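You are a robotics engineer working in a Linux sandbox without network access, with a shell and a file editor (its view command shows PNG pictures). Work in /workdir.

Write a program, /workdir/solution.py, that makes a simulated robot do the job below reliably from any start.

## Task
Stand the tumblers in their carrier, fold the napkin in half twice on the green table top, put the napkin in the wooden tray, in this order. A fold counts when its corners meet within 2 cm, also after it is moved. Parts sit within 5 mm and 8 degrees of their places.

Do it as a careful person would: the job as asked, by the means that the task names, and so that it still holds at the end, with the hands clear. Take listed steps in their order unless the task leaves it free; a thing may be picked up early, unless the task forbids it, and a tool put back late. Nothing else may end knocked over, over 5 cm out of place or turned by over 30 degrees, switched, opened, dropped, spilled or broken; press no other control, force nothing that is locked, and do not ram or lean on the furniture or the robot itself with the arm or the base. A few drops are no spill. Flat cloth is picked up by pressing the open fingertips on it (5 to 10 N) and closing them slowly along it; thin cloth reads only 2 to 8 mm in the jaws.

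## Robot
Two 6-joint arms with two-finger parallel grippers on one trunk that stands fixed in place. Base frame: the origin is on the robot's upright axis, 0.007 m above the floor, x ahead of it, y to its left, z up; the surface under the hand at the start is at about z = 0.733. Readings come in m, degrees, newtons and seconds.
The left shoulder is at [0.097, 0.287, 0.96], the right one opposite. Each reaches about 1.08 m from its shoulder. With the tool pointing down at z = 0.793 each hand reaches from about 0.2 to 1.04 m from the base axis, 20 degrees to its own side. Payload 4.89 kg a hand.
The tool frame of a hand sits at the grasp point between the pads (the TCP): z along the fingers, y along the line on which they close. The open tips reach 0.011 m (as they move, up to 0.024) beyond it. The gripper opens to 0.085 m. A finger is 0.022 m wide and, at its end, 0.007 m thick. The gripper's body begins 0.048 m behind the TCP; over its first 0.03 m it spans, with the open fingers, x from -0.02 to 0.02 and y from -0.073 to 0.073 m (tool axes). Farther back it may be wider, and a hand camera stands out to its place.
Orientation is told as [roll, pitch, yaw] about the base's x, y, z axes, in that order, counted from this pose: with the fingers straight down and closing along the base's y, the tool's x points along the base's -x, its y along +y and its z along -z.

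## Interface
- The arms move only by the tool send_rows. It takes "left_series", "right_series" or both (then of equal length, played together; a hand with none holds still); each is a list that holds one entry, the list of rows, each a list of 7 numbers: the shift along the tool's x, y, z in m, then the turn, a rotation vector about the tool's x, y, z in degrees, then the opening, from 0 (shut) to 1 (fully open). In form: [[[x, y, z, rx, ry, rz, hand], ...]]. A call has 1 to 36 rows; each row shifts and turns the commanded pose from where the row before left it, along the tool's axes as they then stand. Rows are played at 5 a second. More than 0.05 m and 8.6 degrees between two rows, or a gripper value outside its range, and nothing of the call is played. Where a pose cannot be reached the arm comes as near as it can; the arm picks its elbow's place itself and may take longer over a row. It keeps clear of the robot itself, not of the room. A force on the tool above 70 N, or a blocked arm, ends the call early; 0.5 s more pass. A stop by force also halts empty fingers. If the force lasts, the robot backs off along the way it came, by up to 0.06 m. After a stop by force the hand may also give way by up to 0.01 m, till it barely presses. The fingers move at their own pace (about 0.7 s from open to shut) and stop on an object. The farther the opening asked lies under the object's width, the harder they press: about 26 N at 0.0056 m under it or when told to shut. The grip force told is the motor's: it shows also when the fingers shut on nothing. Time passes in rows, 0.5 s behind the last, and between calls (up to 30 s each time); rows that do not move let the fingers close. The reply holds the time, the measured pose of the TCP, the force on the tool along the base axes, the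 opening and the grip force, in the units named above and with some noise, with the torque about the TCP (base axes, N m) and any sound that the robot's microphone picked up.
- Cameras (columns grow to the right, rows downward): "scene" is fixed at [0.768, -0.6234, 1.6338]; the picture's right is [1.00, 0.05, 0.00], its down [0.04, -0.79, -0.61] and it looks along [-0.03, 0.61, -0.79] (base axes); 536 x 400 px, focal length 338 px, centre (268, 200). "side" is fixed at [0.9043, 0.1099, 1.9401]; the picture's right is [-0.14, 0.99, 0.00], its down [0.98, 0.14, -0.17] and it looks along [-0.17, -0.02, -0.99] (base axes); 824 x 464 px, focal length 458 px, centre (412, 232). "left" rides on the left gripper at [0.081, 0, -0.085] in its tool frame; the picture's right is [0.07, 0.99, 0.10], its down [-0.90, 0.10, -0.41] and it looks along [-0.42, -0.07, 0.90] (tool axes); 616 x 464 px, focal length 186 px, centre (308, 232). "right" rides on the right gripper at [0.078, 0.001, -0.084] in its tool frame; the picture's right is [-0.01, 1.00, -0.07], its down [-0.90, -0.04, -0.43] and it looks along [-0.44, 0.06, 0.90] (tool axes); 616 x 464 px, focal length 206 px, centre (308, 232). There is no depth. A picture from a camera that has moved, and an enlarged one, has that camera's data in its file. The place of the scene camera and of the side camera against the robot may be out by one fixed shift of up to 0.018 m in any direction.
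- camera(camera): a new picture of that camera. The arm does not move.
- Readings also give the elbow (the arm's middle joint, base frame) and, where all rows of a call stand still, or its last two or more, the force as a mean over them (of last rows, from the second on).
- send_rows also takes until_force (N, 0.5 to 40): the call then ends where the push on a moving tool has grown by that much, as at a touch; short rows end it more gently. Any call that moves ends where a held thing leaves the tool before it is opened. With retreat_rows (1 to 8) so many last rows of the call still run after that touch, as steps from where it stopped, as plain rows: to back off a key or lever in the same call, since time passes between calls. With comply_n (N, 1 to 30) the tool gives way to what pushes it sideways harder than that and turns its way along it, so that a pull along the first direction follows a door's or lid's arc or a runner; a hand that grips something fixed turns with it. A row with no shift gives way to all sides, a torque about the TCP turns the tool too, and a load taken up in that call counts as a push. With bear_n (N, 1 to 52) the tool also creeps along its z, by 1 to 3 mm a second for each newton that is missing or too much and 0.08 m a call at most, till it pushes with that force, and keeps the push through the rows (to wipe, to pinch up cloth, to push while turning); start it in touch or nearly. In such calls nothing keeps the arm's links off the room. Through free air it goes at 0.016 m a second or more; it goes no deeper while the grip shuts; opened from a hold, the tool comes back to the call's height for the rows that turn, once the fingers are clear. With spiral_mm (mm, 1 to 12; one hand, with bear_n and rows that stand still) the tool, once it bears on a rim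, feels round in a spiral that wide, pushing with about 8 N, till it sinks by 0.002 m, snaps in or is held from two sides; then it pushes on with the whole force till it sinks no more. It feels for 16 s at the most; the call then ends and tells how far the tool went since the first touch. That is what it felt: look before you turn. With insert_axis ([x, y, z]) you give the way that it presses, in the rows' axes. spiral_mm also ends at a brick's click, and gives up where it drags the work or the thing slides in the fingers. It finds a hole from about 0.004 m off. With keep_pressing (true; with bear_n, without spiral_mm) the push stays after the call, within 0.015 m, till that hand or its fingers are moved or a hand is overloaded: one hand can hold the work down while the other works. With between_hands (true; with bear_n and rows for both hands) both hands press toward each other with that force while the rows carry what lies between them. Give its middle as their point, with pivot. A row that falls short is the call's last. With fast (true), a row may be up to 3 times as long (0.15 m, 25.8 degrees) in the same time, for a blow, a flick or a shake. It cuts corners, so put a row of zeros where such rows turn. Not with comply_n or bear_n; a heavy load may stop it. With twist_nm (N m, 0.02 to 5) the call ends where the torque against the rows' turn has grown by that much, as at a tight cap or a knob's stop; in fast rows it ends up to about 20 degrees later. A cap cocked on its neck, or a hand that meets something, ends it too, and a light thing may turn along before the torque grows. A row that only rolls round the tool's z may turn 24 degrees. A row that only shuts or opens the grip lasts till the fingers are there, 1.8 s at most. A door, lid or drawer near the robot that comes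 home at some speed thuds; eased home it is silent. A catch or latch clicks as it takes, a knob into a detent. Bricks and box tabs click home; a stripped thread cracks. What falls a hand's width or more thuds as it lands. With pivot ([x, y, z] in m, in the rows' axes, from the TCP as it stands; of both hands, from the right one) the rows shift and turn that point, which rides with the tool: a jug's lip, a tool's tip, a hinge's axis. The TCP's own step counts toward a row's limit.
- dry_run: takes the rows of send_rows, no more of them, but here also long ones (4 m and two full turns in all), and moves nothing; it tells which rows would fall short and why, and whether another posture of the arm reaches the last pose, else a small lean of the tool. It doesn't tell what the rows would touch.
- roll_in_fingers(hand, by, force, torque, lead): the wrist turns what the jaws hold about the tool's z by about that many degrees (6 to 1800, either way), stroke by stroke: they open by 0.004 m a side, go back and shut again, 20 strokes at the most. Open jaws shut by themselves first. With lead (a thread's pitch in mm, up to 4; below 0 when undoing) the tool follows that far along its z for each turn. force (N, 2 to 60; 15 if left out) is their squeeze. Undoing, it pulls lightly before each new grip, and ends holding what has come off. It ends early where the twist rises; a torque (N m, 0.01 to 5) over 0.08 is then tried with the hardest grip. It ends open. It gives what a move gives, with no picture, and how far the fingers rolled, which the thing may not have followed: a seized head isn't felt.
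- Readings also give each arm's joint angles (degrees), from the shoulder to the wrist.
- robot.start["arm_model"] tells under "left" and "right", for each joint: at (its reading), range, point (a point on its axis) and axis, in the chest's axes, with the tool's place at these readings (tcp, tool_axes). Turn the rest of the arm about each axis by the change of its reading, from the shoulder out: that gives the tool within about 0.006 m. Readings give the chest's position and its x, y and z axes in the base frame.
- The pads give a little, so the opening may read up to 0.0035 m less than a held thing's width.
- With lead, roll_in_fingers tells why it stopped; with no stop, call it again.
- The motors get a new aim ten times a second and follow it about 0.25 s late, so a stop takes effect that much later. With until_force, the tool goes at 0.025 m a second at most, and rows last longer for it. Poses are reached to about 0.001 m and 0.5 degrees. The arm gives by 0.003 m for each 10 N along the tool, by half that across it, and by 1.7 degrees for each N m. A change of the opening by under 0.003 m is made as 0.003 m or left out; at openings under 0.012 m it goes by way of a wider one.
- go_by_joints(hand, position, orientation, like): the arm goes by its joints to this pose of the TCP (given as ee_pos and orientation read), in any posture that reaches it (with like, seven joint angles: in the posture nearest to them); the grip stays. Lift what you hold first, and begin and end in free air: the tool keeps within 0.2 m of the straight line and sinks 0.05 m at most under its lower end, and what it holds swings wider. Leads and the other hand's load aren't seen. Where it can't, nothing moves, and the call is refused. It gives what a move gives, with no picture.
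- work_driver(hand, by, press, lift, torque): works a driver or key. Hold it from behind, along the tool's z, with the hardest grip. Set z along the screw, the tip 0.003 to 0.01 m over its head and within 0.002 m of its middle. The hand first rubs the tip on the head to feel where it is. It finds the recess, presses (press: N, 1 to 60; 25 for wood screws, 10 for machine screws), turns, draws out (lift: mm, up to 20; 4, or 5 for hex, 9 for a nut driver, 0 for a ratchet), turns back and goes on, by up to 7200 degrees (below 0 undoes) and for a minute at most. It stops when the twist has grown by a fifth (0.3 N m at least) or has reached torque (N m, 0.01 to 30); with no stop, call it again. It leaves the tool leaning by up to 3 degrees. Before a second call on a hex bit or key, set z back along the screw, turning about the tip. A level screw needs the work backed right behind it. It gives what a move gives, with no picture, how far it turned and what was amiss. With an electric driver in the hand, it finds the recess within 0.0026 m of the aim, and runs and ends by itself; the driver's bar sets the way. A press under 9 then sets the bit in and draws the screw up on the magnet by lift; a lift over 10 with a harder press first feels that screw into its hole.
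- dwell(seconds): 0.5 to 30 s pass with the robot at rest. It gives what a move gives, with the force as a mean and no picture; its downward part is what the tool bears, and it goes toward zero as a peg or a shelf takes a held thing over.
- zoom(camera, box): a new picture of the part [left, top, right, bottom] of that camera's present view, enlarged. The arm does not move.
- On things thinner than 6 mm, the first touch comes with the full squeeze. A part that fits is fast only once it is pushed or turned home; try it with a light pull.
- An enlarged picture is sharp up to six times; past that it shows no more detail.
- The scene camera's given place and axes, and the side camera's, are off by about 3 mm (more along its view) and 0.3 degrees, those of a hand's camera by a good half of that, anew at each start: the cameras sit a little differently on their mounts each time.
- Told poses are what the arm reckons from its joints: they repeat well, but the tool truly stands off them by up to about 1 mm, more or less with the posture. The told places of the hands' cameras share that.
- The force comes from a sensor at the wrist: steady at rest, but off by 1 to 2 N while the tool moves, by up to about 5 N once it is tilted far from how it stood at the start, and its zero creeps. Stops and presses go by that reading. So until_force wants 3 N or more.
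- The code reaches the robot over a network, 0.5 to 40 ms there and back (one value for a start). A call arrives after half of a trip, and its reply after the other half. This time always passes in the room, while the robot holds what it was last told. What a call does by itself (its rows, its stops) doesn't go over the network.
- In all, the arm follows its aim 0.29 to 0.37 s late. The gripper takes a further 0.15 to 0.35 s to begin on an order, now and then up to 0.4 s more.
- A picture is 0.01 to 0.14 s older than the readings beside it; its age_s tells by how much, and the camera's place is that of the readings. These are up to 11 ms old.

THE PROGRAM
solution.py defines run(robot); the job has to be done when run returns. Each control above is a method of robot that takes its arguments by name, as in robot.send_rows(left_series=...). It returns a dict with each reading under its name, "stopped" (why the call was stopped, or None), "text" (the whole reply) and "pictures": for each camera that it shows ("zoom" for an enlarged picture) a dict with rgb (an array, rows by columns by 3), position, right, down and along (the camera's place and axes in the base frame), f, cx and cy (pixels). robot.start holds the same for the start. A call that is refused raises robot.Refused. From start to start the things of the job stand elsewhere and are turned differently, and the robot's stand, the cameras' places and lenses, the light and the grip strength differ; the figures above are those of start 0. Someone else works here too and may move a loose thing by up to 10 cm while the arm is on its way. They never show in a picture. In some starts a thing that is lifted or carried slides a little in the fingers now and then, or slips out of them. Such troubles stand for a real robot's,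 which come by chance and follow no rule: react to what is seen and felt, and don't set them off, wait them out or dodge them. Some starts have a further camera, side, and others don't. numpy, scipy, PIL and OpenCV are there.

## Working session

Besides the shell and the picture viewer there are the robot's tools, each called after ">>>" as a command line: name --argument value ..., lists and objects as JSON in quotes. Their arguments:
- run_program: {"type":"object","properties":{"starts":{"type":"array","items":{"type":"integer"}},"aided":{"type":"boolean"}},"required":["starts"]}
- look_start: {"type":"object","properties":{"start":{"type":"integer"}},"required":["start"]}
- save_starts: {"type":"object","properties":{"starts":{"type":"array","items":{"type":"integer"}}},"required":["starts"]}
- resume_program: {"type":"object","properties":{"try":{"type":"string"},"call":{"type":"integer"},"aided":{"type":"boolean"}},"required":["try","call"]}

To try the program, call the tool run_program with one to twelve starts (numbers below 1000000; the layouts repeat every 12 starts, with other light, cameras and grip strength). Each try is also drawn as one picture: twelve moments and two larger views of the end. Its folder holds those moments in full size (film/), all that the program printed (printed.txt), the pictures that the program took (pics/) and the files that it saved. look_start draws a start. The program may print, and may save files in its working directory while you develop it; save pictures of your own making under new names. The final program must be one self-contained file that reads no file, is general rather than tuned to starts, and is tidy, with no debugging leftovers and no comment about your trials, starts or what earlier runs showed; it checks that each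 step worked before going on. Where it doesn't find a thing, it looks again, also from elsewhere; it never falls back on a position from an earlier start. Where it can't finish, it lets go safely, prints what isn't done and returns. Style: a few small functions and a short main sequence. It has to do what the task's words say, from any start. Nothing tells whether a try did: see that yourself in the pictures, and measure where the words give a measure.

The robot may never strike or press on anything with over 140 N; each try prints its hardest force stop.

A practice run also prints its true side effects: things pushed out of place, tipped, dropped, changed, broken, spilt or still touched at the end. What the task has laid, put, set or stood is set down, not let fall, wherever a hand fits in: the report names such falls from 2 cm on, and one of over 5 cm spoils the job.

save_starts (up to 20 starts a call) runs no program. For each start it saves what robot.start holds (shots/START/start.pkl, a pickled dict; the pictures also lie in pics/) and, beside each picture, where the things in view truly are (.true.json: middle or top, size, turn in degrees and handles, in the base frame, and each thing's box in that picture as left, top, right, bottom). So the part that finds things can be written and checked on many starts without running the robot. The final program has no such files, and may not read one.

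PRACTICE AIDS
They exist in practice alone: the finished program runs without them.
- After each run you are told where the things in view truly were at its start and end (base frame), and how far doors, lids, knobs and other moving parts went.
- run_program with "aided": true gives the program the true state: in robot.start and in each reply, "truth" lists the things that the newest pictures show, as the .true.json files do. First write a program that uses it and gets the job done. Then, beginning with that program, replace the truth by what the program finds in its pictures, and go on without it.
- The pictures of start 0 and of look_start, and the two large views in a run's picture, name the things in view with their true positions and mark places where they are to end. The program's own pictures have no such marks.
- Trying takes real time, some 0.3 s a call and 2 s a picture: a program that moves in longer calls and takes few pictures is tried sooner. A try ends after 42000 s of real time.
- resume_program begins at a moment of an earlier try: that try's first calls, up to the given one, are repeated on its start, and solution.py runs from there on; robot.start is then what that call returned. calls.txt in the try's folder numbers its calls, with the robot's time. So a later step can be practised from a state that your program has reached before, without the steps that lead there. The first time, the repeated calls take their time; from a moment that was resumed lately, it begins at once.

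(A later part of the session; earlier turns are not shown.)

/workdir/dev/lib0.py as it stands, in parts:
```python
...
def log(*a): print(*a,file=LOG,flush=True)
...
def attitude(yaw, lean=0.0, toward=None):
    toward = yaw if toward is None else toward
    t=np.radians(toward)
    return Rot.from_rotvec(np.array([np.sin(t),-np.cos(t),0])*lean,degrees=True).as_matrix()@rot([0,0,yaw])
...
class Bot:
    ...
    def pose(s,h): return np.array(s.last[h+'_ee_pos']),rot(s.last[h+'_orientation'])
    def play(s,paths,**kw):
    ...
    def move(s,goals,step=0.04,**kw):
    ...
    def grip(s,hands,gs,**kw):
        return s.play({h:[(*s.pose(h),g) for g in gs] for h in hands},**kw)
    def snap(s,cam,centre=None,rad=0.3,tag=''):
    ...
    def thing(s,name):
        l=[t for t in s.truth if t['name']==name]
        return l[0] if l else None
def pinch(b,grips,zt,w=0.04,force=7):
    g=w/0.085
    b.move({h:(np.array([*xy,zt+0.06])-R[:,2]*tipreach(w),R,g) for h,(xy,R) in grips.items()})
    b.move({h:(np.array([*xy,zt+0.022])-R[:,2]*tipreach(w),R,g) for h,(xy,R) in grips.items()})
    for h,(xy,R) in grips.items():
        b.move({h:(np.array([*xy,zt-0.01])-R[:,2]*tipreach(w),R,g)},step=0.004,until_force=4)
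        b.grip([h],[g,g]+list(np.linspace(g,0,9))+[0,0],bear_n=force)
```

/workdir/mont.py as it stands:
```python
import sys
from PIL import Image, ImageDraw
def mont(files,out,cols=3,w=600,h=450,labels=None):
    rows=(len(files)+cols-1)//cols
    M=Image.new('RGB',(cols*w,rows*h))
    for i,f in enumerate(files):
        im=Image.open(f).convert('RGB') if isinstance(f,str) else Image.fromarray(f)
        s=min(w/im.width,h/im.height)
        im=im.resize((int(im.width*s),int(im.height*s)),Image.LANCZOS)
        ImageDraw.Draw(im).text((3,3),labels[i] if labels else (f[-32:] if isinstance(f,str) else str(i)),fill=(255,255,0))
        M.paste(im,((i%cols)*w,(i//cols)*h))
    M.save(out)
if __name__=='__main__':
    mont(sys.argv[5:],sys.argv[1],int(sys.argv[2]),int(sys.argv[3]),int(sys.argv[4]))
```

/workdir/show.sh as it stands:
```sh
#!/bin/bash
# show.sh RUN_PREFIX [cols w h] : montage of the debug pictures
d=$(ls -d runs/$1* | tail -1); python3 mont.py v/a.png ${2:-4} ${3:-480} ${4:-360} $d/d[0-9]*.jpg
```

>>> run_program --starts '[0]' --aided true

```text
start 0: the program ran to its end; ended at 41 s after 25 calls; force stops 0; side effects: none; picture: runs/003_start0/film.png
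truly, at the start (base frame, m): tumbler carrier middle [0.947, 0.45, 0.79], turned -45.0 degrees; steel tea tumbler middle [0.661, 0.309, 0.767], turned -81.0 degrees; steel tea tumbler middle [0.639, 0.391, 0.767], turned -85.0 degrees; steel tea tumbler middle [0.693, 0.63, 0.767], turned -56.0 degrees; steel tea tumbler middle [0.759, 0.311, 0.767], turned -90.0 degrees; steel tea tumbler middle [0.645, 0.513, 0.767], turned -174.0 degrees; steel tea tumbler middle [0.777, 0.533, 0.767], turned -83.0 degrees; napkin middle [0.823, 0.071, 0.734], its own corners [[0.645, 0.248, 0.733], [0.644, -0.105, 0.733], [1.001, -0.106, 0.733], [1.002, 0.247, 0.733]], 100% lying open; green table top top [0.938, 0.091, 0.733], turned -90.0 degrees; tea tray top [0.808, -0.298, 0.738], turned -103.0 degrees; wooden tray middle [0.808, -0.298, 0.744], turned -103.0 degrees
truly, at the end (base frame, m): tumbler carrier middle [0.947, 0.45, 0.79], turned -45.0 degrees; steel tea tumbler middle [0.661, 0.309, 0.767], turned -81.0 degrees; steel tea tumbler middle [0.639, 0.391, 0.767], turned -85.0 degrees; steel tea tumbler middle [0.693, 0.63, 0.767], turned -56.0 degrees; steel tea tumbler middle [0.759, 0.311, 0.767], turned -90.0 degrees; steel tea tumbler middle [0.645, 0.513, 0.767], turned -174.0 degrees; steel tea tumbler middle [0.777, 0.533, 0.767], turned -83.0 degrees; napkin middle [0.954, 0.078, 0.736], its own corners [[0.98, 0.225, 0.735], [0.964, -0.081, 0.735], [0.991, -0.104, 0.733], [0.993, 0.25, 0.733]], 46% lying open; green table top top [0.938, 0.091, 0.733], turned -90.0 degrees; tea tray top [0.808, -0.298, 0.738], turned -103.0 degrees; wooden tray middle [0.808, -0.298, 0.744], turned -103.0 degrees
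```

```bash
cd /workdir; cut -c1-300 runs/003*/log.txt; ./show.sh 003
```

```text
SNAP 1 start [[0.645, 0.248, 0.733], [0.644, -0.105, 0.733], [1.001, -0.106, 0.733], [1.002, 0.247, 0.733]] 0.745 1.0
t 2.5 real 1.6 {} ('left', [0.6601, 0.2132, 0.8146], [-1.1, -0.5, -0.3], 0.04) ('right', [0.6588, -0.0699, 0.8147], [-0.2, 0.4, -0.5], 0.04) None []
t 3.4 real 0.6 {} ('left', [0.6599, 0.2134, 0.7768], [-0.3, -1.0, 0.2], 0.04) ('right', [0.6584, -0.0697, 0.777], [0.1, 0.1, -0.4], 0.04) None []
t 5.4 real 2.7 {'until_force': 4} ('left', [0.6604, 0.2121, 0.7567], [-0.7, 0.3, 0.9], 0.04) stopped in row 8 (left hand): the force on the tool changed by as much as was asked; the commanded pose now lies on the row's line, as far along as the tool got ["stopped in row 8 (left hand): the force on t
t 14.2 real 26.1 {'bear_n': 7} ('left', [0.6603, 0.2122, 0.7579], [-1.5, 0.6, 7.8], 0.0024) None []
t 16.4 real 6.6 {'until_force': 4} ('right', [0.6591, -0.0697, 0.7565], [0.1, -0.4, 1.1], 0.04) stopped in row 8 (right hand): the force on the tool changed by as much as was asked; the commanded pose now lies on the row's line, as far along as the tool got ["stopped in row 8 (right hand): the force
t 24.8 real 33.7 {'bear_n': 7} ('right', [0.6595, -0.067, 0.758], [0.8, 7.5, 7.7], 0.0048) None []
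SNAP 2 pinched [[0.645, 0.225, 0.733], [0.635, -0.073, 0.733], [0.988, -0.107, 0.733], [0.997, 0.25, 0.733]] 0.751 0.95
SNAP 3 pinched [[0.645, 0.225, 0.733], [0.635, -0.073, 0.733], [0.988, -0.107, 0.733], [0.997, 0.25, 0.733]] 0.751 0.95
t 27.1 real 9.4 {} ('left', [0.7035, 0.2102, 0.852], [-0.3, -11.7, -0.5], 0.0028) ('right', [0.7029, -0.0672, 0.8488], [0.0, 12.0, -0.7], 0.002) None []
SNAP 4 a45 [[0.696, 0.215, 0.808], [0.682, -0.074, 0.823], [0.986, -0.107, 0.733], [0.995, 0.248, 0.733]] 0.846 0.83
t 29.4 real 8.9 {} ('left', [0.815, 0.2097, 0.8923], [-1.2, -15.0, -0.1], 0.002) ('right', [0.8138, -0.0685, 0.892], [0.2, 15.7, -0.1], 0.002) None []
SNAP 5 a90 [[0.814, 0.216, 0.848], [0.798, -0.076, 0.863], [0.988, -0.108, 0.733], [0.995, 0.247, 0.734]] 0.889 0.53
SNAP 6  [[0.814, 0.216, 0.848], [0.798, -0.076, 0.863], [0.988, -0.108, 0.733], [0.995, 0.247, 0.734]] 0.889 0.53
t 31.9 real 10.6 {} ('left', [0.9267, 0.2109, 0.8552], [-1.0, -18.4, 0.2], 0.002) ('right', [0.9254, -0.0686, 0.8556], [0.3, 20.0, -0.1], 0.002) None []
SNAP 7 a135 [[0.933, 0.216, 0.811], [0.916, -0.076, 0.825], [0.988, -0.108, 0.733], [0.995, 0.248, 0.733]] 0.857 0.36
t 34.1 real 9.4 {} ('left', [0.9714, 0.2117, 0.7631], [-1.0, -25.2, 0.6], 0.002) ('right', [0.9705, -0.0702, 0.7655], [-0.5, 25.8, 1.5], 0.002) None []
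SNAP 8 a180 [[0.983, 0.224, 0.735], [0.966, -0.079, 0.735], [0.989, -0.108, 0.733], [0.994, 0.249, 0.733]] 0.772 0.45
SNAP 9  [[0.983, 0.224, 0.735], [0.966, -0.079, 0.735], [0.989, -0.108, 0.733], [0.994, 0.249, 0.733]] 0.772 0.45
t 36.7 real 11.7 {} ('left', [0.971, 0.2071, 0.7642], [-0.1, 1.6, 0.4], 0.008) ('right', [0.9699, -0.0658, 0.7659], [-0.2, -0.1, -1.3], 0.008) None ["right hand out of reach, approached as far as the arm can: row 1 (row 1: the arm can't take that pose from this posture; short by 0.0 m and 3.0 degree
SNAP 10 open [[0.984, 0.221, 0.735], [0.964, -0.076, 0.739], [0.99, -0.105, 0.733], [0.995, 0.248, 0.733]] 0.768 0.46
t 38.6 real 4.1 {} ('left', [0.9728, 0.2224, 0.8427], [0.7, 1.1, 0.2], 0.034) ('right', [0.9725, -0.0831, 0.8431], [-0.3, 0.2, -1.9], 0.034) None []
t 40.6 real 1.5 {} ('left', [0.7232, 0.2225, 0.9432], [0.4, 0.9, 0.6], 0.034) ('right', [0.7219, -0.0831, 0.9425], [-0.1, 0.5, -1.1], 0.034) None []
SNAP 11 end [[0.98, 0.225, 0.735], [0.964, -0.081, 0.735], [0.991, -0.104, 0.733], [0.993, 0.25, 0.733]] 0.763 0.46
SNAP 12 end [[0.98, 0.225, 0.735], [0.964, -0.081, 0.735], [0.991, -0.104, 0.733], [0.993, 0.25, 0.733]] 0.763 0.46
```

View /workdir/v/a.png

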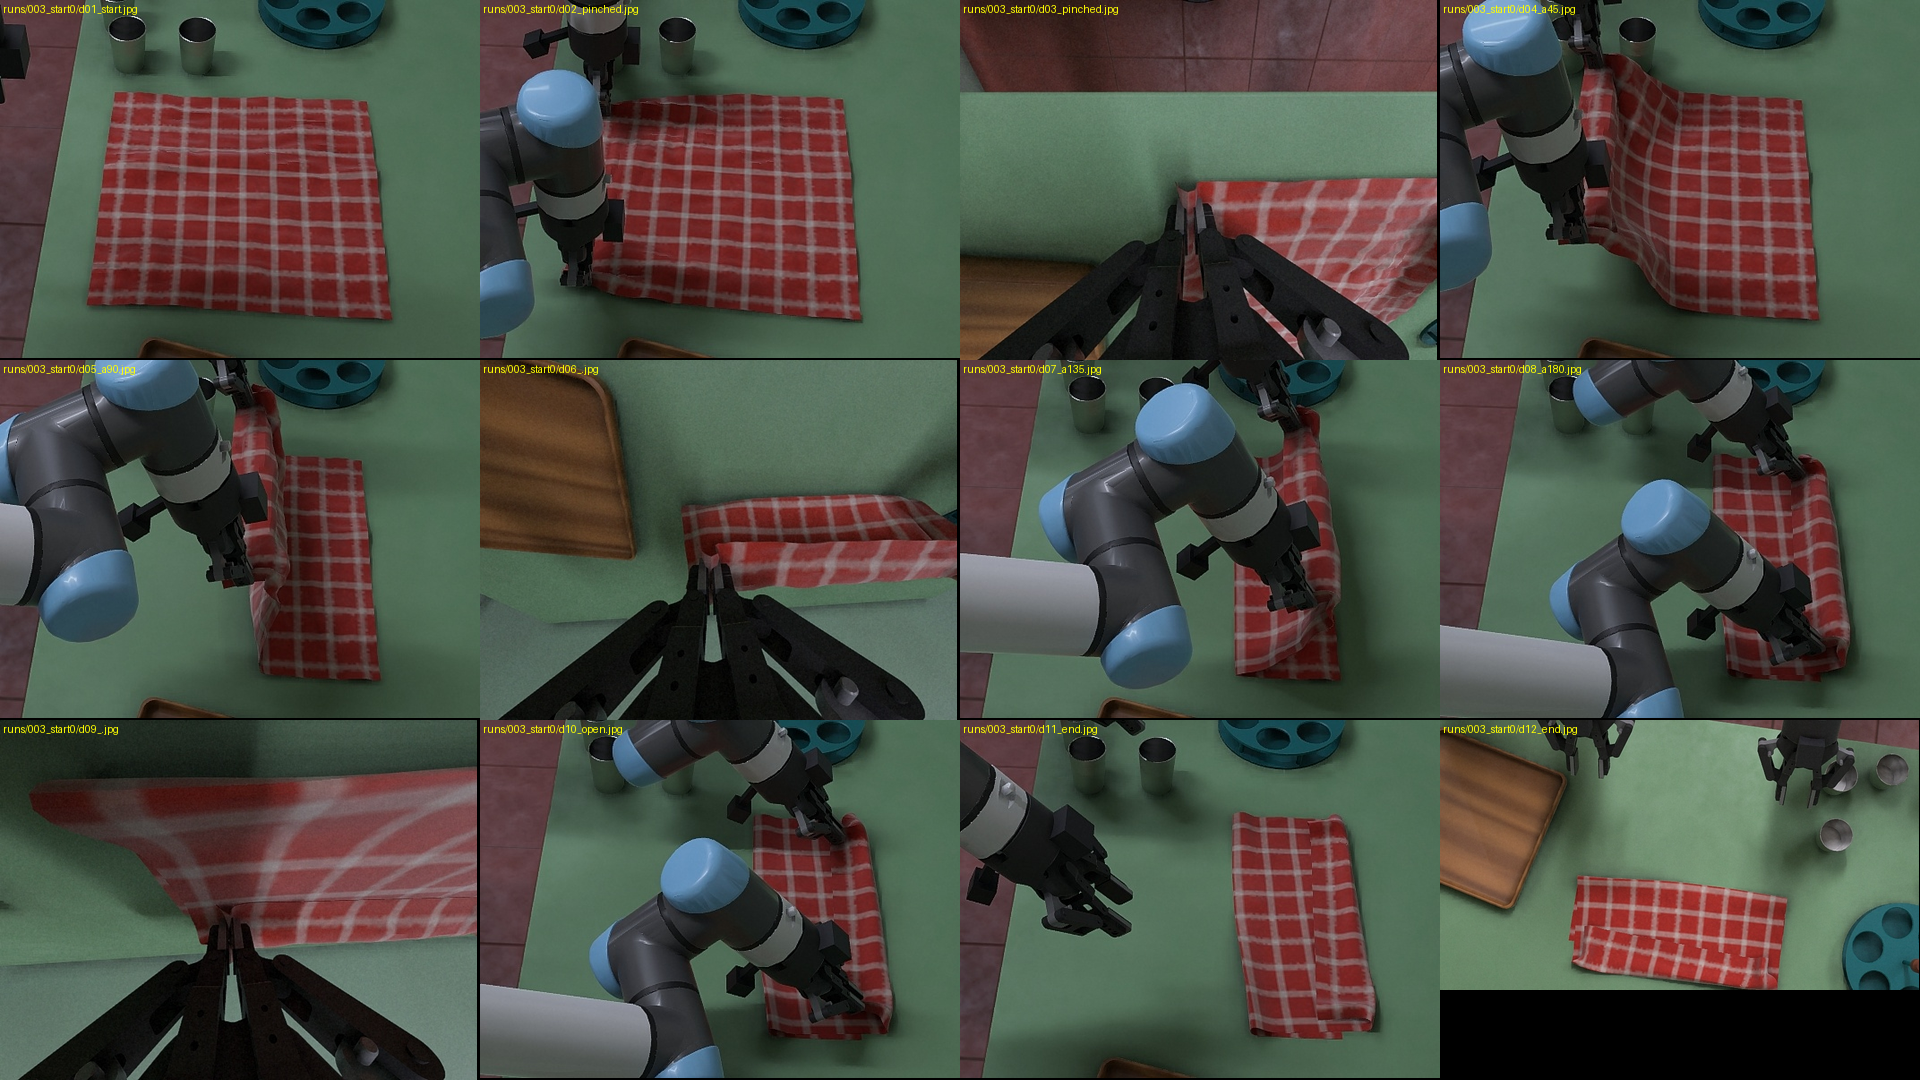

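>>> save_starts --starts '[24,36,48,60,72,84,96,108,120,132,20,21,22,23,27,29,33,39,41,45]'

```text
shots/24: start.pkl, pics/000_scene.true.json, pics/000_right.true.json, pics/000_left.true.json, pics/000_side.true.json
shots/36: start.pkl, pics/000_scene.true.json, pics/000_right.true.json, pics/000_left.true.json, pics/000_side.true.json
shots/48: start.pkl, pics/000_scene.true.json, pics/000_right.true.json, pics/000_left.true.json, pics/000_side.true.json
shots/60: start.pkl, pics/000_scene.true.json, pics/000_right.true.json, pics/000_left.true.json, pics/000_side.true.json
shots/72: start.pkl, pics/000_scene.true.json, pics/000_right.true.json, pics/000_left.true.json, pics/000_side.true.json
shots/84: start.pkl, pics/000_scene.true.json, pics/000_right.true.json, pics/000_left.true.json, pics/000_side.true.json
shots/96: start.pkl, pics/000_scene.true.json, pics/000_right.true.json, pics/000_left.true.json, pics/000_side.true.json
shots/108: start.pkl, pics/000_scene.true.json, pics/000_right.true.json, pics/000_left.true.json, pics/000_side.true.json
shots/120: start.pkl, pics/000_scene.true.json, pics/000_right.true.json, pics/000_left.true.json, pics/000_side.true.json
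shots/132: start.pkl, pics/000_scene.true.json, pics/000_right.true.json, pics/000_left.true.json, pics/000_side.true.json
shots/20: start.pkl, pics/000_scene.true.json, pics/000_right.true.json, pics/000_left.true.json, pics/000_side.true.json
shots/21: start.pkl, pics/000_scene.true.json, pics/000_right.true.json, pics/000_left.true.json, pics/000_side.true.json
shots/22: start.pkl, pics/000_scene.true.json, pics/000_right.true.json, pics/000_left.true.json, pics/000_side.true.json
shots/23: start.pkl, pics/000_scene.true.json, pics/000_right.true.json, pics/000_left.true.json, pics/000_side.true.json
shots/27: start.pkl, pics/000_scene.true.json, pics/000_right.true.json, pics/000_left.true.json, pics/000_side.true.json
shots/29: start.pkl, pics/000_scene.true.json, pics/000_right.true.json, pics/000_left.true.json, pics/000_side.true.json
shots/33: start.pkl, pics/000_scene.true.json, pics/000_right.true.json, pics/000_left.true.json, pics/000_side.true.json
shots/39: start.pkl, pics/000_scene.true.json, pics/000_right.true.json, pics/000_left.true.json, pics/000_side.true.json
shots/41: start.pkl, pics/000_scene.true.json, pics/000_right.true.json, pics/000_left.true.json, pics/000_side.true.json
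shots/45: start.pkl, pics/000_scene.true.json, pics/000_right.true.json, pics/000_left.true.json, pics/000_side.true.json
```

```bash
cd /workdir; cat > dev/mkids.py <<'E'
import pickle,glob
ids={}
for f in glob.glob('shots/*/start.pkl'):
    d=pickle.load(open(f,'rb')); p=d['pictures']
    ids[(p['scene']['f'],float(p['scene']['position'][0]))]=int(f.split('/')[1])
    if 'side' not in p: print('no side',f)
open('dev/ids.py','w').write('IDS=%r\ndef which(robot):\n    p=robot.start["pictures"].get("scene") or robot.camera(camera="scene")["pictures"]["scene"]\n    return IDS[(p["f"],float(p["position"][0]))]\n'%ids)
E
python3 dev/mkids.py
cat > dev/e2.py <<'E'
def run(robot):
    k=which(robot)//12
    d=[0.015,0.025,0.04][k%3]; air=k>=3
    log('variant',d,air)
    b=Bot(robot); b.truth=robot.start['truth']
    nap=b.thing('napkin'); zt=b.thing('green table top')['top'][2]
    C=np.array(nap['own_corners'])[:,:2]  # nearL nearR farR farL
    mid=[*C.mean(0),zt+0.1]
    u=(C[3]-C[0]+C[2]-C[1]); L=np.linalg.norm(u)/2; u/=2*L; v=np.array([-u[1],u[0]])
    yaw=np.degrees(np.arctan2(u[1],u[0]))
    side=0.04; w=d+0.006
    E={'left':C[0]-v*side,'right':C[1]+v*side}
    Y={'left':yaw-90,'right':yaw+90}
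    pinch(b,{h:(E[h]+u*(d-w/2),attitude(Y[h])) for h in E},zt,w=w)
    b.snap('right',tag='pinched')
    def go(pts):
        paths={h:[] for h in E}
        for s,z,lean in pts:
            for h in E:
                R=attitude(Y[h],lean,yaw)
                paths[h].append((np.array([*(E[h]+u*s),zt+z])-R[:,2]*0.024,R,0))
        b.play(paths)
    if not air:
        r=L/2-d/2
        A=np.linspace(0,np.pi,25)[1:]
        pts=[(r*(1-np.cos(a)),0.015*a/np.pi+0.8*r*np.sin(a),20*a/np.pi) for a in A]
        go(pts[:12]); b.snap('right',tag='mid'); go(pts[12:]); b.snap('right',tag='down')
    else:
        go(np.linspace([0,0,0],[0.10,0.25,20],11)[1:]); go(np.linspace([0.10,0.25,20],[0.0,0.38,30],9)[1:])
        b.snap('scene',mid,tag='hang')
        go(np.linspace([0,0.38,30],[0.0,L-d,30],4)[1:])
        go(np.linspace([0,L-d,30],[0.2,L/2-d,30],16)[1:])
        b.snap('scene',mid,tag='half')
        c=np.array(b.thing('napkin')['own_corners'])[:,:2]
        s1=((c[2]+c[3])/2-C[0])@u+d
        A=np.linspace(0,np.pi/2,13)[1:]
        go([(0.2+(s1-0.2)*np.sin(a),0.02+(L/2-d-0.02)*np.cos(a)**1.3,30+20*np.sin(a)) for a in A])
        b.snap('right',tag='down')
    b.grip(list(E),[.4])
    b.snap('right',tag='open')
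    b.move({h:(b.pose(h)[0]-b.pose(h)[1][:,2]*0.07,b.pose(h)[1],None) for h in E},step=0.015)
    b.snap('right',tag='off')
    b.move({h:(np.array([0.5,b.pose(h)[0][1],zt+0.2]),b.pose(h)[1],None) for h in E})
    b.snap('side',mid,tag='end')
E
cat dev/lib0.py dev/ids.py dev/e2.py > solution.py
```

```text
(no output)
```

>>> run_program --starts '[0,12,24,36,48,60]' --aided true

```text
start 0: the program crashed; ended at 27 s after 10 calls; force stops 0; side effects: none; picture: runs/005_start0/film.png
truly, at the start (base frame, m): tumbler carrier middle [0.947, 0.45, 0.79], turned -45.0 degrees; steel tea tumbler middle [0.661, 0.309, 0.767], turned -81.0 degrees; steel tea tumbler middle [0.639, 0.391, 0.767], turned -85.0 degrees; steel tea tumbler middle [0.693, 0.63, 0.767], turned -56.0 degrees; steel tea tumbler middle [0.759, 0.311, 0.767], turned -90.0 degrees; steel tea tumbler middle [0.645, 0.513, 0.767], turned -174.0 degrees; steel tea tumbler middle [0.777, 0.533, 0.767], turned -83.0 degrees; napkin middle [0.823, 0.071, 0.734], its own corners [[0.645, 0.248, 0.733], [0.644, -0.105, 0.733], [1.001, -0.106, 0.733], [1.002, 0.247, 0.733]], 100% lying open; green table top top [0.938, 0.091, 0.733], turned -90.0 degrees; tea tray top [0.808, -0.298, 0.738], turned -103.0 degrees; wooden tray middle [0.808, -0.298, 0.744], turned -103.0 degrees
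truly, at the end (base frame, m): tumbler carrier middle [0.947, 0.45, 0.79], turned -45.0 degrees; steel tea tumbler middle [0.661, 0.309, 0.767], turned -81.0 degrees; steel tea tumbler middle [0.639, 0.391, 0.767], turned -85.0 degrees; steel tea tumbler middle [0.693, 0.63, 0.767], turned -56.0 degrees; steel tea tumbler middle [0.759, 0.311, 0.767], turned -90.0 degrees; steel tea tumbler middle [0.645, 0.513, 0.767], turned -174.0 degrees; steel tea tumbler middle [0.777, 0.533, 0.767], turned -83.0 degrees; napkin middle [0.815, 0.07, 0.733], its own corners [[0.638, 0.247, 0.733], [0.642, -0.105, 0.733], [0.994, -0.109, 0.733], [0.992, 0.248, 0.733]], 98% lying open; green table top top [0.938, 0.091, 0.733], turned -90.0 degrees; tea tray top [0.808, -0.298, 0.738], turned -103.0 degrees; wooden tray middle [0.808, -0.298, 0.744], turned -103.0 degrees
Traceback (most recent call last):
  File "solution.py", line 110, in run
    go(pts[:12]); b.snap('right',tag='mid'); go(pts[12:]); b.snap('right',tag='down')
                                             ~~^^^^^^^^^^
  File "solution.py", line 105, in go
    b.play(paths)
    ~~~~~~^^^^^^^
  File "solution.py", line 39, in play
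    s.last=s.r.send_rows(**a,**kw)
           ~~~~~~~~~~~~~^^^^^^^^^^
Refused: row 1 steps farther than a row can; nothing moved

start 12: the program crashed; ended at 27 s after 10 calls; force stops 0; side effects: none; picture: runs/005_start12/film.png
truly, at the start (base frame, m): tumbler carrier middle [0.947, 0.45, 0.79], turned -45.0 degrees; steel tea tumbler middle [0.661, 0.309, 0.767], turned -81.0 degrees; steel tea tumbler middle [0.639, 0.391, 0.767], turned -85.0 degrees; steel tea tumbler middle [0.693, 0.63, 0.767], turned -56.0 degrees; steel tea tumbler middle [0.759, 0.311, 0.767], turned -90.0 degrees; steel tea tumbler middle [0.645, 0.513, 0.767], turned -174.0 degrees; steel tea tumbler middle [0.777, 0.533, 0.767], turned -83.0 degrees; napkin middle [0.823, 0.071, 0.734], its own corners [[0.645, 0.248, 0.733], [0.644, -0.105, 0.733], [1.001, -0.106, 0.733], [1.002, 0.247, 0.733]], 100% lying open; green table top top [0.938, 0.091, 0.733], turned -90.0 degrees; tea tray top [0.808, -0.298, 0.738], turned -103.0 degrees; wooden tray middle [0.808, -0.298, 0.744], turned -103.0 degrees
truly, at the end (base frame, m): tumbler carrier middle [0.947, 0.45, 0.79], turned -45.0 degrees; steel tea tumbler middle [0.701, 0.343, 0.767], turned -83.0 degrees; steel tea tumbler middle [0.639, 0.391, 0.767], turned -85.0 degrees; steel tea tumbler middle [0.693, 0.63, 0.767], turned -56.0 degrees; steel tea tumbler middle [0.759, 0.311, 0.767], turned -90.0 degrees; steel tea tumbler middle [0.645, 0.513, 0.767], turned -174.0 degrees; steel tea tumbler middle [0.777, 0.533, 0.767], turned -83.0 degrees; napkin middle [0.802, 0.057, 0.733], its own corners [[0.631, 0.239, 0.733], [0.617, -0.109, 0.734], [0.97, -0.129, 0.733], [0.986, 0.228, 0.733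]], 98% lying open; green table top top [0.938, 0.091, 0.733], turned -90.0 degrees; tea tray top [0.808, -0.298, 0.738], turned -103.0 degrees; wooden tray middle [0.808, -0.298, 0.744], turned -103.0 degrees
Traceback (most recent call last):
  File "solution.py", line 110, in run
    go(pts[:12]); b.snap('right',tag='mid'); go(pts[12:]); b.snap('right',tag='down')
                                             ~~^^^^^^^^^^
  File "solution.py", line 105, in go
    b.play(paths)
    ~~~~~~^^^^^^^
  File "solution.py", line 39, in play
    s.last=s.r.send_rows(**a,**kw)
           ~~~~~~~~~~~~~^^^^^^^^^^
Refused: row 1 steps farther than a row can; nothing moved

start 24: the program ran to its end; ended at 30 s after 17 calls; force stops 0; side effects: none; picture: runs/005_start24/film.png
truly, at the start (base frame, m): tumbler carrier middle [0.947, 0.45, 0.79], turned -45.0 degrees; steel tea tumbler middle [0.661, 0.309, 0.767], turned -81.0 degrees; steel tea tumbler middle [0.639, 0.391, 0.767], turned -85.0 degrees; steel tea tumbler middle [0.693, 0.63, 0.767], turned -56.0 degrees; steel tea tumbler middle [0.759, 0.311, 0.767], turned -90.0 degrees; steel tea tumbler middle [0.645, 0.513, 0.767], turned -174.0 degrees; steel tea tumbler middle [0.777, 0.533, 0.767], turned -83.0 degrees; napkin middle [0.823, 0.071, 0.734], its own corners [[0.645, 0.248, 0.733], [0.644, -0.105, 0.733], [1.001, -0.106, 0.733], [1.002, 0.247, 0.733]], 100% lying open; green table top top [0.938, 0.091, 0.733], turned -90.0 degrees; tea tray top [0.808, -0.298, 0.738], turned -103.0 degrees; wooden tray middle [0.808, -0.298, 0.744], turned -103.0 degrees
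truly, at the end (base frame, m): tumbler carrier middle [0.947, 0.45, 0.79], turned -45.0 degrees; steel tea tumbler middle [0.661, 0.309, 0.767], turned -81.0 degrees; steel tea tumbler middle [0.639, 0.391, 0.767], turned -85.0 degrees; steel tea tumbler middle [0.693, 0.63, 0.767], turned -56.0 degrees; steel tea tumbler middle [0.759, 0.311, 0.767], turned -90.0 degrees; steel tea tumbler middle [0.645, 0.513, 0.767], turned -174.0 degrees; steel tea tumbler middle [0.777, 0.533, 0.767], turned -83.0 degrees; napkin middle [0.903, 0.068, 0.734], its own corners [[0.947, 0.247, 0.736], [0.953, -0.108, 0.736], [0.973, -0.108, 0.733], [0.967, 0.246, 0.733]], 46% lying open; green table top top [0.938, 0.091, 0.733], turned -90.0 degrees; tea tray top [0.808, -0.298, 0.738], turned -103.0 degrees; wooden tray middle [0.808, -0.298, 0.744], turned -103.0 degrees

start 36: the program ran to its end; ended at 46 s after 21 calls; force stops 0; side effects: none; picture: runs/005_start36/film.png
truly, at the start (base frame, m): tumbler carrier middle [0.947, 0.45, 0.79], turned -45.0 degrees; steel tea tumbler middle [0.661, 0.309, 0.767], turned -81.0 degrees; steel tea tumbler middle [0.639, 0.391, 0.767], turned -85.0 degrees; steel tea tumbler middle [0.693, 0.63, 0.767], turned -56.0 degrees; steel tea tumbler middle [0.759, 0.311, 0.767], turned -90.0 degrees; steel tea tumbler middle [0.645, 0.513, 0.767], turned -174.0 degrees; steel tea tumbler middle [0.777, 0.533, 0.767], turned -83.0 degrees; napkin middle [0.823, 0.071, 0.734], its own corners [[0.645, 0.248, 0.733], [0.644, -0.105, 0.733], [1.001, -0.106, 0.733], [1.002, 0.247, 0.733]], 100% lying open; green table top top [0.938, 0.091, 0.733], turned -90.0 degrees; tea tray top [0.808, -0.298, 0.738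], turned -103.0 degrees; wooden tray middle [0.808, -0.298, 0.744], turned -103.0 degrees
truly, at the end (base frame, m): tumbler carrier middle [0.947, 0.45, 0.79], turned -45.0 degrees; steel tea tumbler middle [0.661, 0.309, 0.767], turned -81.0 degrees; steel tea tumbler middle [0.639, 0.391, 0.767], turned -85.0 degrees; steel tea tumbler middle [0.693, 0.63, 0.767], turned -56.0 degrees; steel tea tumbler middle [0.76, 0.309, 0.767], turned -90.0 degrees; steel tea tumbler middle [0.645, 0.513, 0.767], turned -174.0 degrees; steel tea tumbler middle [0.777, 0.533, 0.767], turned -83.0 degrees; napkin middle [0.818, 0.072, 0.733], its own corners [[0.638, 0.247, 0.733], [0.642, -0.107, 0.733], [0.997, -0.105, 0.733], [0.994, 0.252, 0.733]], 100% lying open; green table top top [0.938, 0.091, 0.733], turned -90.0 degrees; tea tray top [0.808, -0.298, 0.738], turned -103.0 degrees; wooden tray middle [0.808, -0.298, 0.744], turned -103.0 degrees

start 48: the program crashed; ended at 19 s after 9 calls; force stops 0; side effects: none; picture: runs/005_start48/film.png
truly, at the start (base frame, m): tumbler carrier middle [0.947, 0.45, 0.79], turned -45.0 degrees; steel tea tumbler middle [0.661, 0.309, 0.767], turned -81.0 degrees; steel tea tumbler middle [0.639, 0.391, 0.767], turned -85.0 degrees; steel tea tumbler middle [0.693, 0.631, 0.767], turned -56.0 degrees; steel tea tumbler middle [0.759, 0.311, 0.767], turned -90.0 degrees; steel tea tumbler middle [0.645, 0.514, 0.767], turned -174.0 degrees; steel tea tumbler middle [0.777, 0.533, 0.767], turned -83.0 degrees; napkin middle [0.823, 0.071, 0.734], its own corners [[0.645, 0.248, 0.733], [0.644, -0.104, 0.733], [1.001, -0.105, 0.733], [1.002, 0.247, 0.733]], 100% lying open; green table top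 top [0.938, 0.091, 0.733], turned -90.0 degrees; tea tray top [0.808, -0.297, 0.738], turned -103.0 degrees; wooden tray middle [0.808, -0.297, 0.744], turned -103.0 degrees
truly, at the end (base frame, m): tumbler carrier middle [0.947, 0.45, 0.79], turned -45.0 degrees; steel tea tumbler middle [0.661, 0.309, 0.767], turned -81.0 degrees; steel tea tumbler middle [0.639, 0.391, 0.767], turned -85.0 degrees; steel tea tumbler middle [0.693, 0.631, 0.767], turned -56.0 degrees; steel tea tumbler middle [0.759, 0.311, 0.767], turned -90.0 degrees; steel tea tumbler middle [0.645, 0.514, 0.767], turned -174.0 degrees; steel tea tumbler middle [0.777, 0.533, 0.767], turned -83.0 degrees; napkin middle [0.817, 0.07, 0.734], its own corners [[0.639, 0.247, 0.733], [0.639, -0.105, 0.733], [0.994, -0.108, 0.733], [0.994, 0.249, 0.734]], 99% lying open; green table top top [0.938, 0.091, 0.733], turned -90.0 degrees; tea tray top [0.808, -0.297, 0.738], turned -103.0 degrees; wooden tray middle [0.808, -0.297, 0.744], turned -103.0 degrees
Traceback (most recent call last):
  File "solution.py", line 112, in run
    go(np.linspace([0,0,0],[0.10,0.25,20],11)[1:]); go(np.linspace([0.10,0.25,20],[0.0,0.38,30],9)[1:])
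                                                    ~~^^^^^^^^^^^^^^^^^^^^^^^^^^^^^^^^^^^^^^^^^^^^^^^^^
  File "solution.py", line 105, in go
    b.play(paths)
    ~~~~~~^^^^^^^
  File "solution.py", line 39, in play
    s.last=s.r.send_rows(**a,**kw)
           ~~~~~~~~~~~~~^^^^^^^^^^
Refused: row 1 steps farther than a row can; nothing moved

start 60: the program ran to its end; ended at 41 s after 21 calls; force stops 0; side effects: none; picture: runs/005_start60/film.png
truly, at the start (base frame, m): tumbler carrier middle [0.947, 0.45, 0.79], turned -45.0 degrees; steel tea tumbler middle [0.661, 0.309, 0.767], turned -81.0 degrees; steel tea tumbler middle [0.639, 0.391, 0.767], turned -85.0 degrees; steel tea tumbler middle [0.693, 0.631, 0.767], turned -56.0 degrees; steel tea tumbler middle [0.759, 0.311, 0.767], turned -90.0 degrees; steel tea tumbler middle [0.645, 0.514, 0.767], turned -174.0 degrees; steel tea tumbler middle [0.777, 0.533, 0.767], turned -83.0 degrees; napkin middle [0.823, 0.071, 0.734], its own corners [[0.645, 0.248, 0.733], [0.644, -0.104, 0.733], [1.001, -0.105, 0.733], [1.002, 0.247, 0.733]], 100% lying open; green table top top [0.938, 0.091, 0.733], turned -90.0 degrees; tea tray top [0.808, -0.297, 0.738], turned -103.0 degrees
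truly, at the end (base frame, m): tumbler carrier middle [0.947, 0.45, 0.79], turned -45.0 degrees; steel tea tumbler middle [0.661, 0.309, 0.767], turned -81.0 degrees; steel tea tumbler middle [0.639, 0.391, 0.767], turned -85.0 degrees; steel tea tumbler middle [0.693, 0.631, 0.767], turned -56.0 degrees; steel tea tumbler middle [0.759, 0.311, 0.767], turned -90.0 degrees; steel tea tumbler middle [0.645, 0.514, 0.767], turned -174.0 degrees; steel tea tumbler middle [0.777, 0.533, 0.767], turned -83.0 degrees; napkin middle [0.734, 0.07, 0.735], its own corners [[0.658, 0.243, 0.742], [0.653, -0.105, 0.737], [0.647, -0.107, 0.734], [0.649, 0.248, 0.733]], 50% lying open; green table top top [0.938, 0.091, 0.733], turned -90.0 degrees; tea tray top [0.808, -0.297, 0.738], turned -103.0 degrees; wooden tray middle [0.808, -0.297, 0.744], turned -103.0 degrees
```

```bash
cd /workdir; for d in $(ls -d runs/* | tail -6); do echo $d; grep -h "variant\|SNAP\|bear" $d/log.txt | cut -c1-170; grep -o "real [0-9.]*" $d/log.txt | awk '{s+=$2} END {print s}'; done
```

```text
runs/005_start0
variant 0.015 False
t 15.1 real 29.2 {'bear_n': 7} ('left', [0.6503, 0.2076, 0.7578], [0.1, 0.4, 6.9], 0.0004) None []
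t 25.6 real 30.4 {'bear_n': 7} ('right', [0.6493, -0.0644, 0.758], [1.4, -0.2, 6.4], 0.0016) None []
SNAP 1 pinched [[0.639, 0.246, 0.733], [0.646, -0.106, 0.733], [0.994, -0.109, 0.733], [0.992, 0.248, 0.733]] 0.741 0.98
SNAP 2 mid [[0.638, 0.247, 0.733], [0.642, -0.105, 0.733], [0.994, -0.109, 0.733], [0.992, 0.248, 0.733]] 0.739 0.98
75.7
runs/005_start12
variant 0.025 False
t 14.5 real 29.1 {'bear_n': 7} ('left', [0.655, 0.2078, 0.7585], [-2.1, -0.5, 9.2], 0.0) None []
t 25.7 real 39.7 {'bear_n': 7} ('right', [0.6544, -0.0642, 0.7578], [1.9, -0.2, 6.3], 0.0088) None []
SNAP 1 pinched [[0.639, 0.246, 0.733], [0.645, -0.101, 0.74], [0.976, -0.123, 0.733], [0.991, 0.234, 0.733]] 0.753 0.97
SNAP 2 mid [[0.631, 0.239, 0.733], [0.617, -0.109, 0.734], [0.97, -0.129, 0.733], [0.986, 0.228, 0.733]] 0.738 0.98
86.5
runs/005_start24
variant 0.04 False
t 11.2 real 16.8 {'bear_n': 7} ('left', [0.663, 0.2083, 0.7577], [0.2, 1.6, 6.3], 0.002) None []
t 17.4 real 16.7 {'bear_n': 7} ('right', [0.6618, -0.0646, 0.7583], [-0.7, 0.0, 7.6], 0.002) None []
SNAP 1 pinched [[0.663, 0.248, 0.735], [0.65, -0.099, 0.734], [0.98, -0.107, 0.733], [0.978, 0.25, 0.733]] 0.751 0.94
SNAP 2 mid [[0.801, 0.247, 0.867], [0.792, -0.101, 0.86], [0.966, -0.11, 0.733], [0.968, 0.246, 0.733]] 0.883 0.57
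SNAP 3 down [[0.958, 0.246, 0.748], [0.951, -0.103, 0.744], [0.972, -0.108, 0.733], [0.968, 0.246, 0.733]] 0.765 0.45
SNAP 4 open [[0.947, 0.247, 0.736], [0.953, -0.108, 0.736], [0.973, -0.108, 0.733], [0.967, 0.246, 0.733]] 0.747 0.46
SNAP 5 off [[0.947, 0.247, 0.736], [0.953, -0.108, 0.736], [0.973, -0.108, 0.733], [0.967, 0.246, 0.733]] 0.747 0.46
SNAP 6 end [[0.947, 0.247, 0.736], [0.953, -0.108, 0.736], [0.973, -0.108, 0.733], [0.967, 0.246, 0.733]] 0.747 0.46
84.3
runs/005_start36
variant 0.015 True
t 15.2 real 30.0 {'bear_n': 7} ('left', [0.6499, 0.2082, 0.7579], [0.4, -1.8, 7.2], 0.0004) None []
t 26.3 real 34.0 {'bear_n': 7} ('right', [0.6488, -0.0649, 0.7575], [0.9, 1.4, 6.6], 0.0016) None []
SNAP 1 pinched [[0.639, 0.246, 0.733], [0.645, -0.106, 0.733], [0.997, -0.105, 0.733], [0.994, 0.252, 0.733]] 0.738 1.0
SNAP 2 hang [[0.638, 0.247, 0.733], [0.642, -0.107, 0.733], [0.997, -0.105, 0.733], [0.994, 0.252, 0.733]] 0.738 1.0
SNAP 3 half [[0.638, 0.247, 0.733], [0.642, -0.107, 0.733], [0.997, -0.105, 0.733], [0.994, 0.252, 0.733]] 0.738 1.0
SNAP 4 down [[0.638, 0.247, 0.733], [0.642, -0.107, 0.733], [0.997, -0.105, 0.733], [0.994, 0.252, 0.733]] 0.738 1.0
SNAP 5 open [[0.638, 0.247, 0.733], [0.642, -0.107, 0.733], [0.997, -0.105, 0.733], [0.994, 0.252, 0.733]] 0.738 1.0
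SNAP 6 off [[0.638, 0.247, 0.733], [0.642, -0.107, 0.733], [0.997, -0.105, 0.733], [0.994, 0.252, 0.733]] 0.738 1.0
SNAP 7 end [[0.638, 0.247, 0.733], [0.642, -0.107, 0.733], [0.997, -0.105, 0.733], [0.994, 0.252, 0.733]] 0.738 1.0
97.1
runs/005_start48
variant 0.025 True
t 10.7 real 14.7 {'bear_n': 7} ('left', [0.6547, 0.2076, 0.7578], [-0.3, -0.1, 6.6], 0.0) None []
t 18.0 real 20.3 {'bear_n': 7} ('right', [0.654, -0.0641, 0.7579], [0.0, 0.2, 8.5], 0.0) None []
SNAP 1 pinched [[0.64, 0.246, 0.733], [0.64, -0.104, 0.733], [0.994, -0.108, 0.733], [0.994, 0.249, 0.734]] 0.743 0.99
51.8
runs/005_start60
variant 0.04 True
t 10.3 real 14.0 {'bear_n': 7} ('left', [0.6628, 0.2077, 0.7578], [0.9, 0.5, 6.6], 0.0019) None []
t 22.9 real 43.8 {'bear_n': 7} ('right', [0.6618, -0.0637, 0.7575], [0.2, 0.8, 8.1], 0.0053) None []
SNAP 1 pinched [[0.652, 0.241, 0.735], [0.65, -0.101, 0.735], [0.977, -0.109, 0.733], [0.979, 0.248, 0.734]] 0.751 0.94
SNAP 2 hang [[0.635, 0.241, 1.108], [0.638, -0.102, 1.108], [0.641, -0.106, 0.794], [0.656, 0.247, 0.794]] 1.128 0.1
SNAP 3 half [[0.835, 0.241, 0.866], [0.839, -0.103, 0.867], [0.647, -0.107, 0.734], [0.65, 0.248, 0.734]] 0.887 0.6
SNAP 4 down [[0.682, 0.242, 0.746], [0.682, -0.101, 0.744], [0.647, -0.107, 0.734], [0.649, 0.248, 0.734]] 0.765 0.49
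SNAP 5 open [[0.668, 0.242, 0.738], [0.665, -0.101, 0.736], [0.647, -0.107, 0.734], [0.649, 0.248, 0.734]] 0.757 0.49
SNAP 6 off [[0.658, 0.243, 0.742], [0.653, -0.105, 0.737], [0.647, -0.107, 0.734], [0.649, 0.248, 0.733]] 0.748 0.5
SNAP 7 end [[0.658, 0.243, 0.742], [0.653, -0.105, 0.737], [0.647, -0.107, 0.734], [0.649, 0.248, 0.733]] 0.748 0.5
138.2
```

```bash
cd /workdir; python3 mont.py v/a.png 5 400 300 runs/005_start24/d*.jpg runs/005_start60/d*.jpg runs/005_start12/d01* runs/005_start48/d01*; tail -n2 runs/005_start0/log.txt runs/005_start48/log.txt runs/005_start12/log.txt | cut -c1-500
```

```text
==> runs/005_start0/log.txt <==
t 26.7 real 2.4 {} ('left', [0.6535, 0.2082, 0.8025], [-0.1, 0.3, -0.9], 0.0) ('right', [0.6529, -0.0655, 0.7988], [-0.2, 0.3, -0.5], 0.0) stopped in row 3 (right hand): the held thing left the tool; the commanded pose is now the measured one ['stopped in row 3 (right hand): the held thing left the tool; the commanded pose is now the measured one']
SNAP 2 mid [[0.638, 0.247, 0.733], [0.642, -0.105, 0.733], [0.994, -0.109, 0.733], [0.992, 0.248, 0.733]] 0.739 0.98

==> runs/005_start48/log.txt <==
SNAP 1 pinched [[0.64, 0.246, 0.733], [0.64, -0.104, 0.733], [0.994, -0.108, 0.733], [0.994, 0.249, 0.734]] 0.743 0.99
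t 19.1 real 2.7 {} ('left', [0.6683, 0.2079, 0.8199], [-0.2, 0.2, 0.2], 0.0) ('right', [0.6665, -0.0644, 0.8162], [0.1, -0.4, -0.1], 0.0) stopped in row 3 (right hand): the held thing left the tool; the commanded pose is now the measured one ['stopped in row 3 (right hand): the held thing left the tool; the commanded pose is now the measured one']

==> runs/005_start12/log.txt <==
t 26.8 real 4.0 {} ('left', [0.653, 0.2076, 0.7998], [-0.6, 0.1, -0.4], 0.0) ('right', [0.6513, -0.0658, 0.7979], [0.6, 0.3, 0.3], 0.0) stopped in row 3 (right hand): the held thing left the tool; the commanded pose is now the measured one ['stopped in row 3 (right hand): the held thing left the tool; the commanded pose is now the measured one']
SNAP 2 mid [[0.631, 0.239, 0.733], [0.617, -0.109, 0.734], [0.97, -0.129, 0.733], [0.986, 0.228, 0.733]] 0.738 0.98
```

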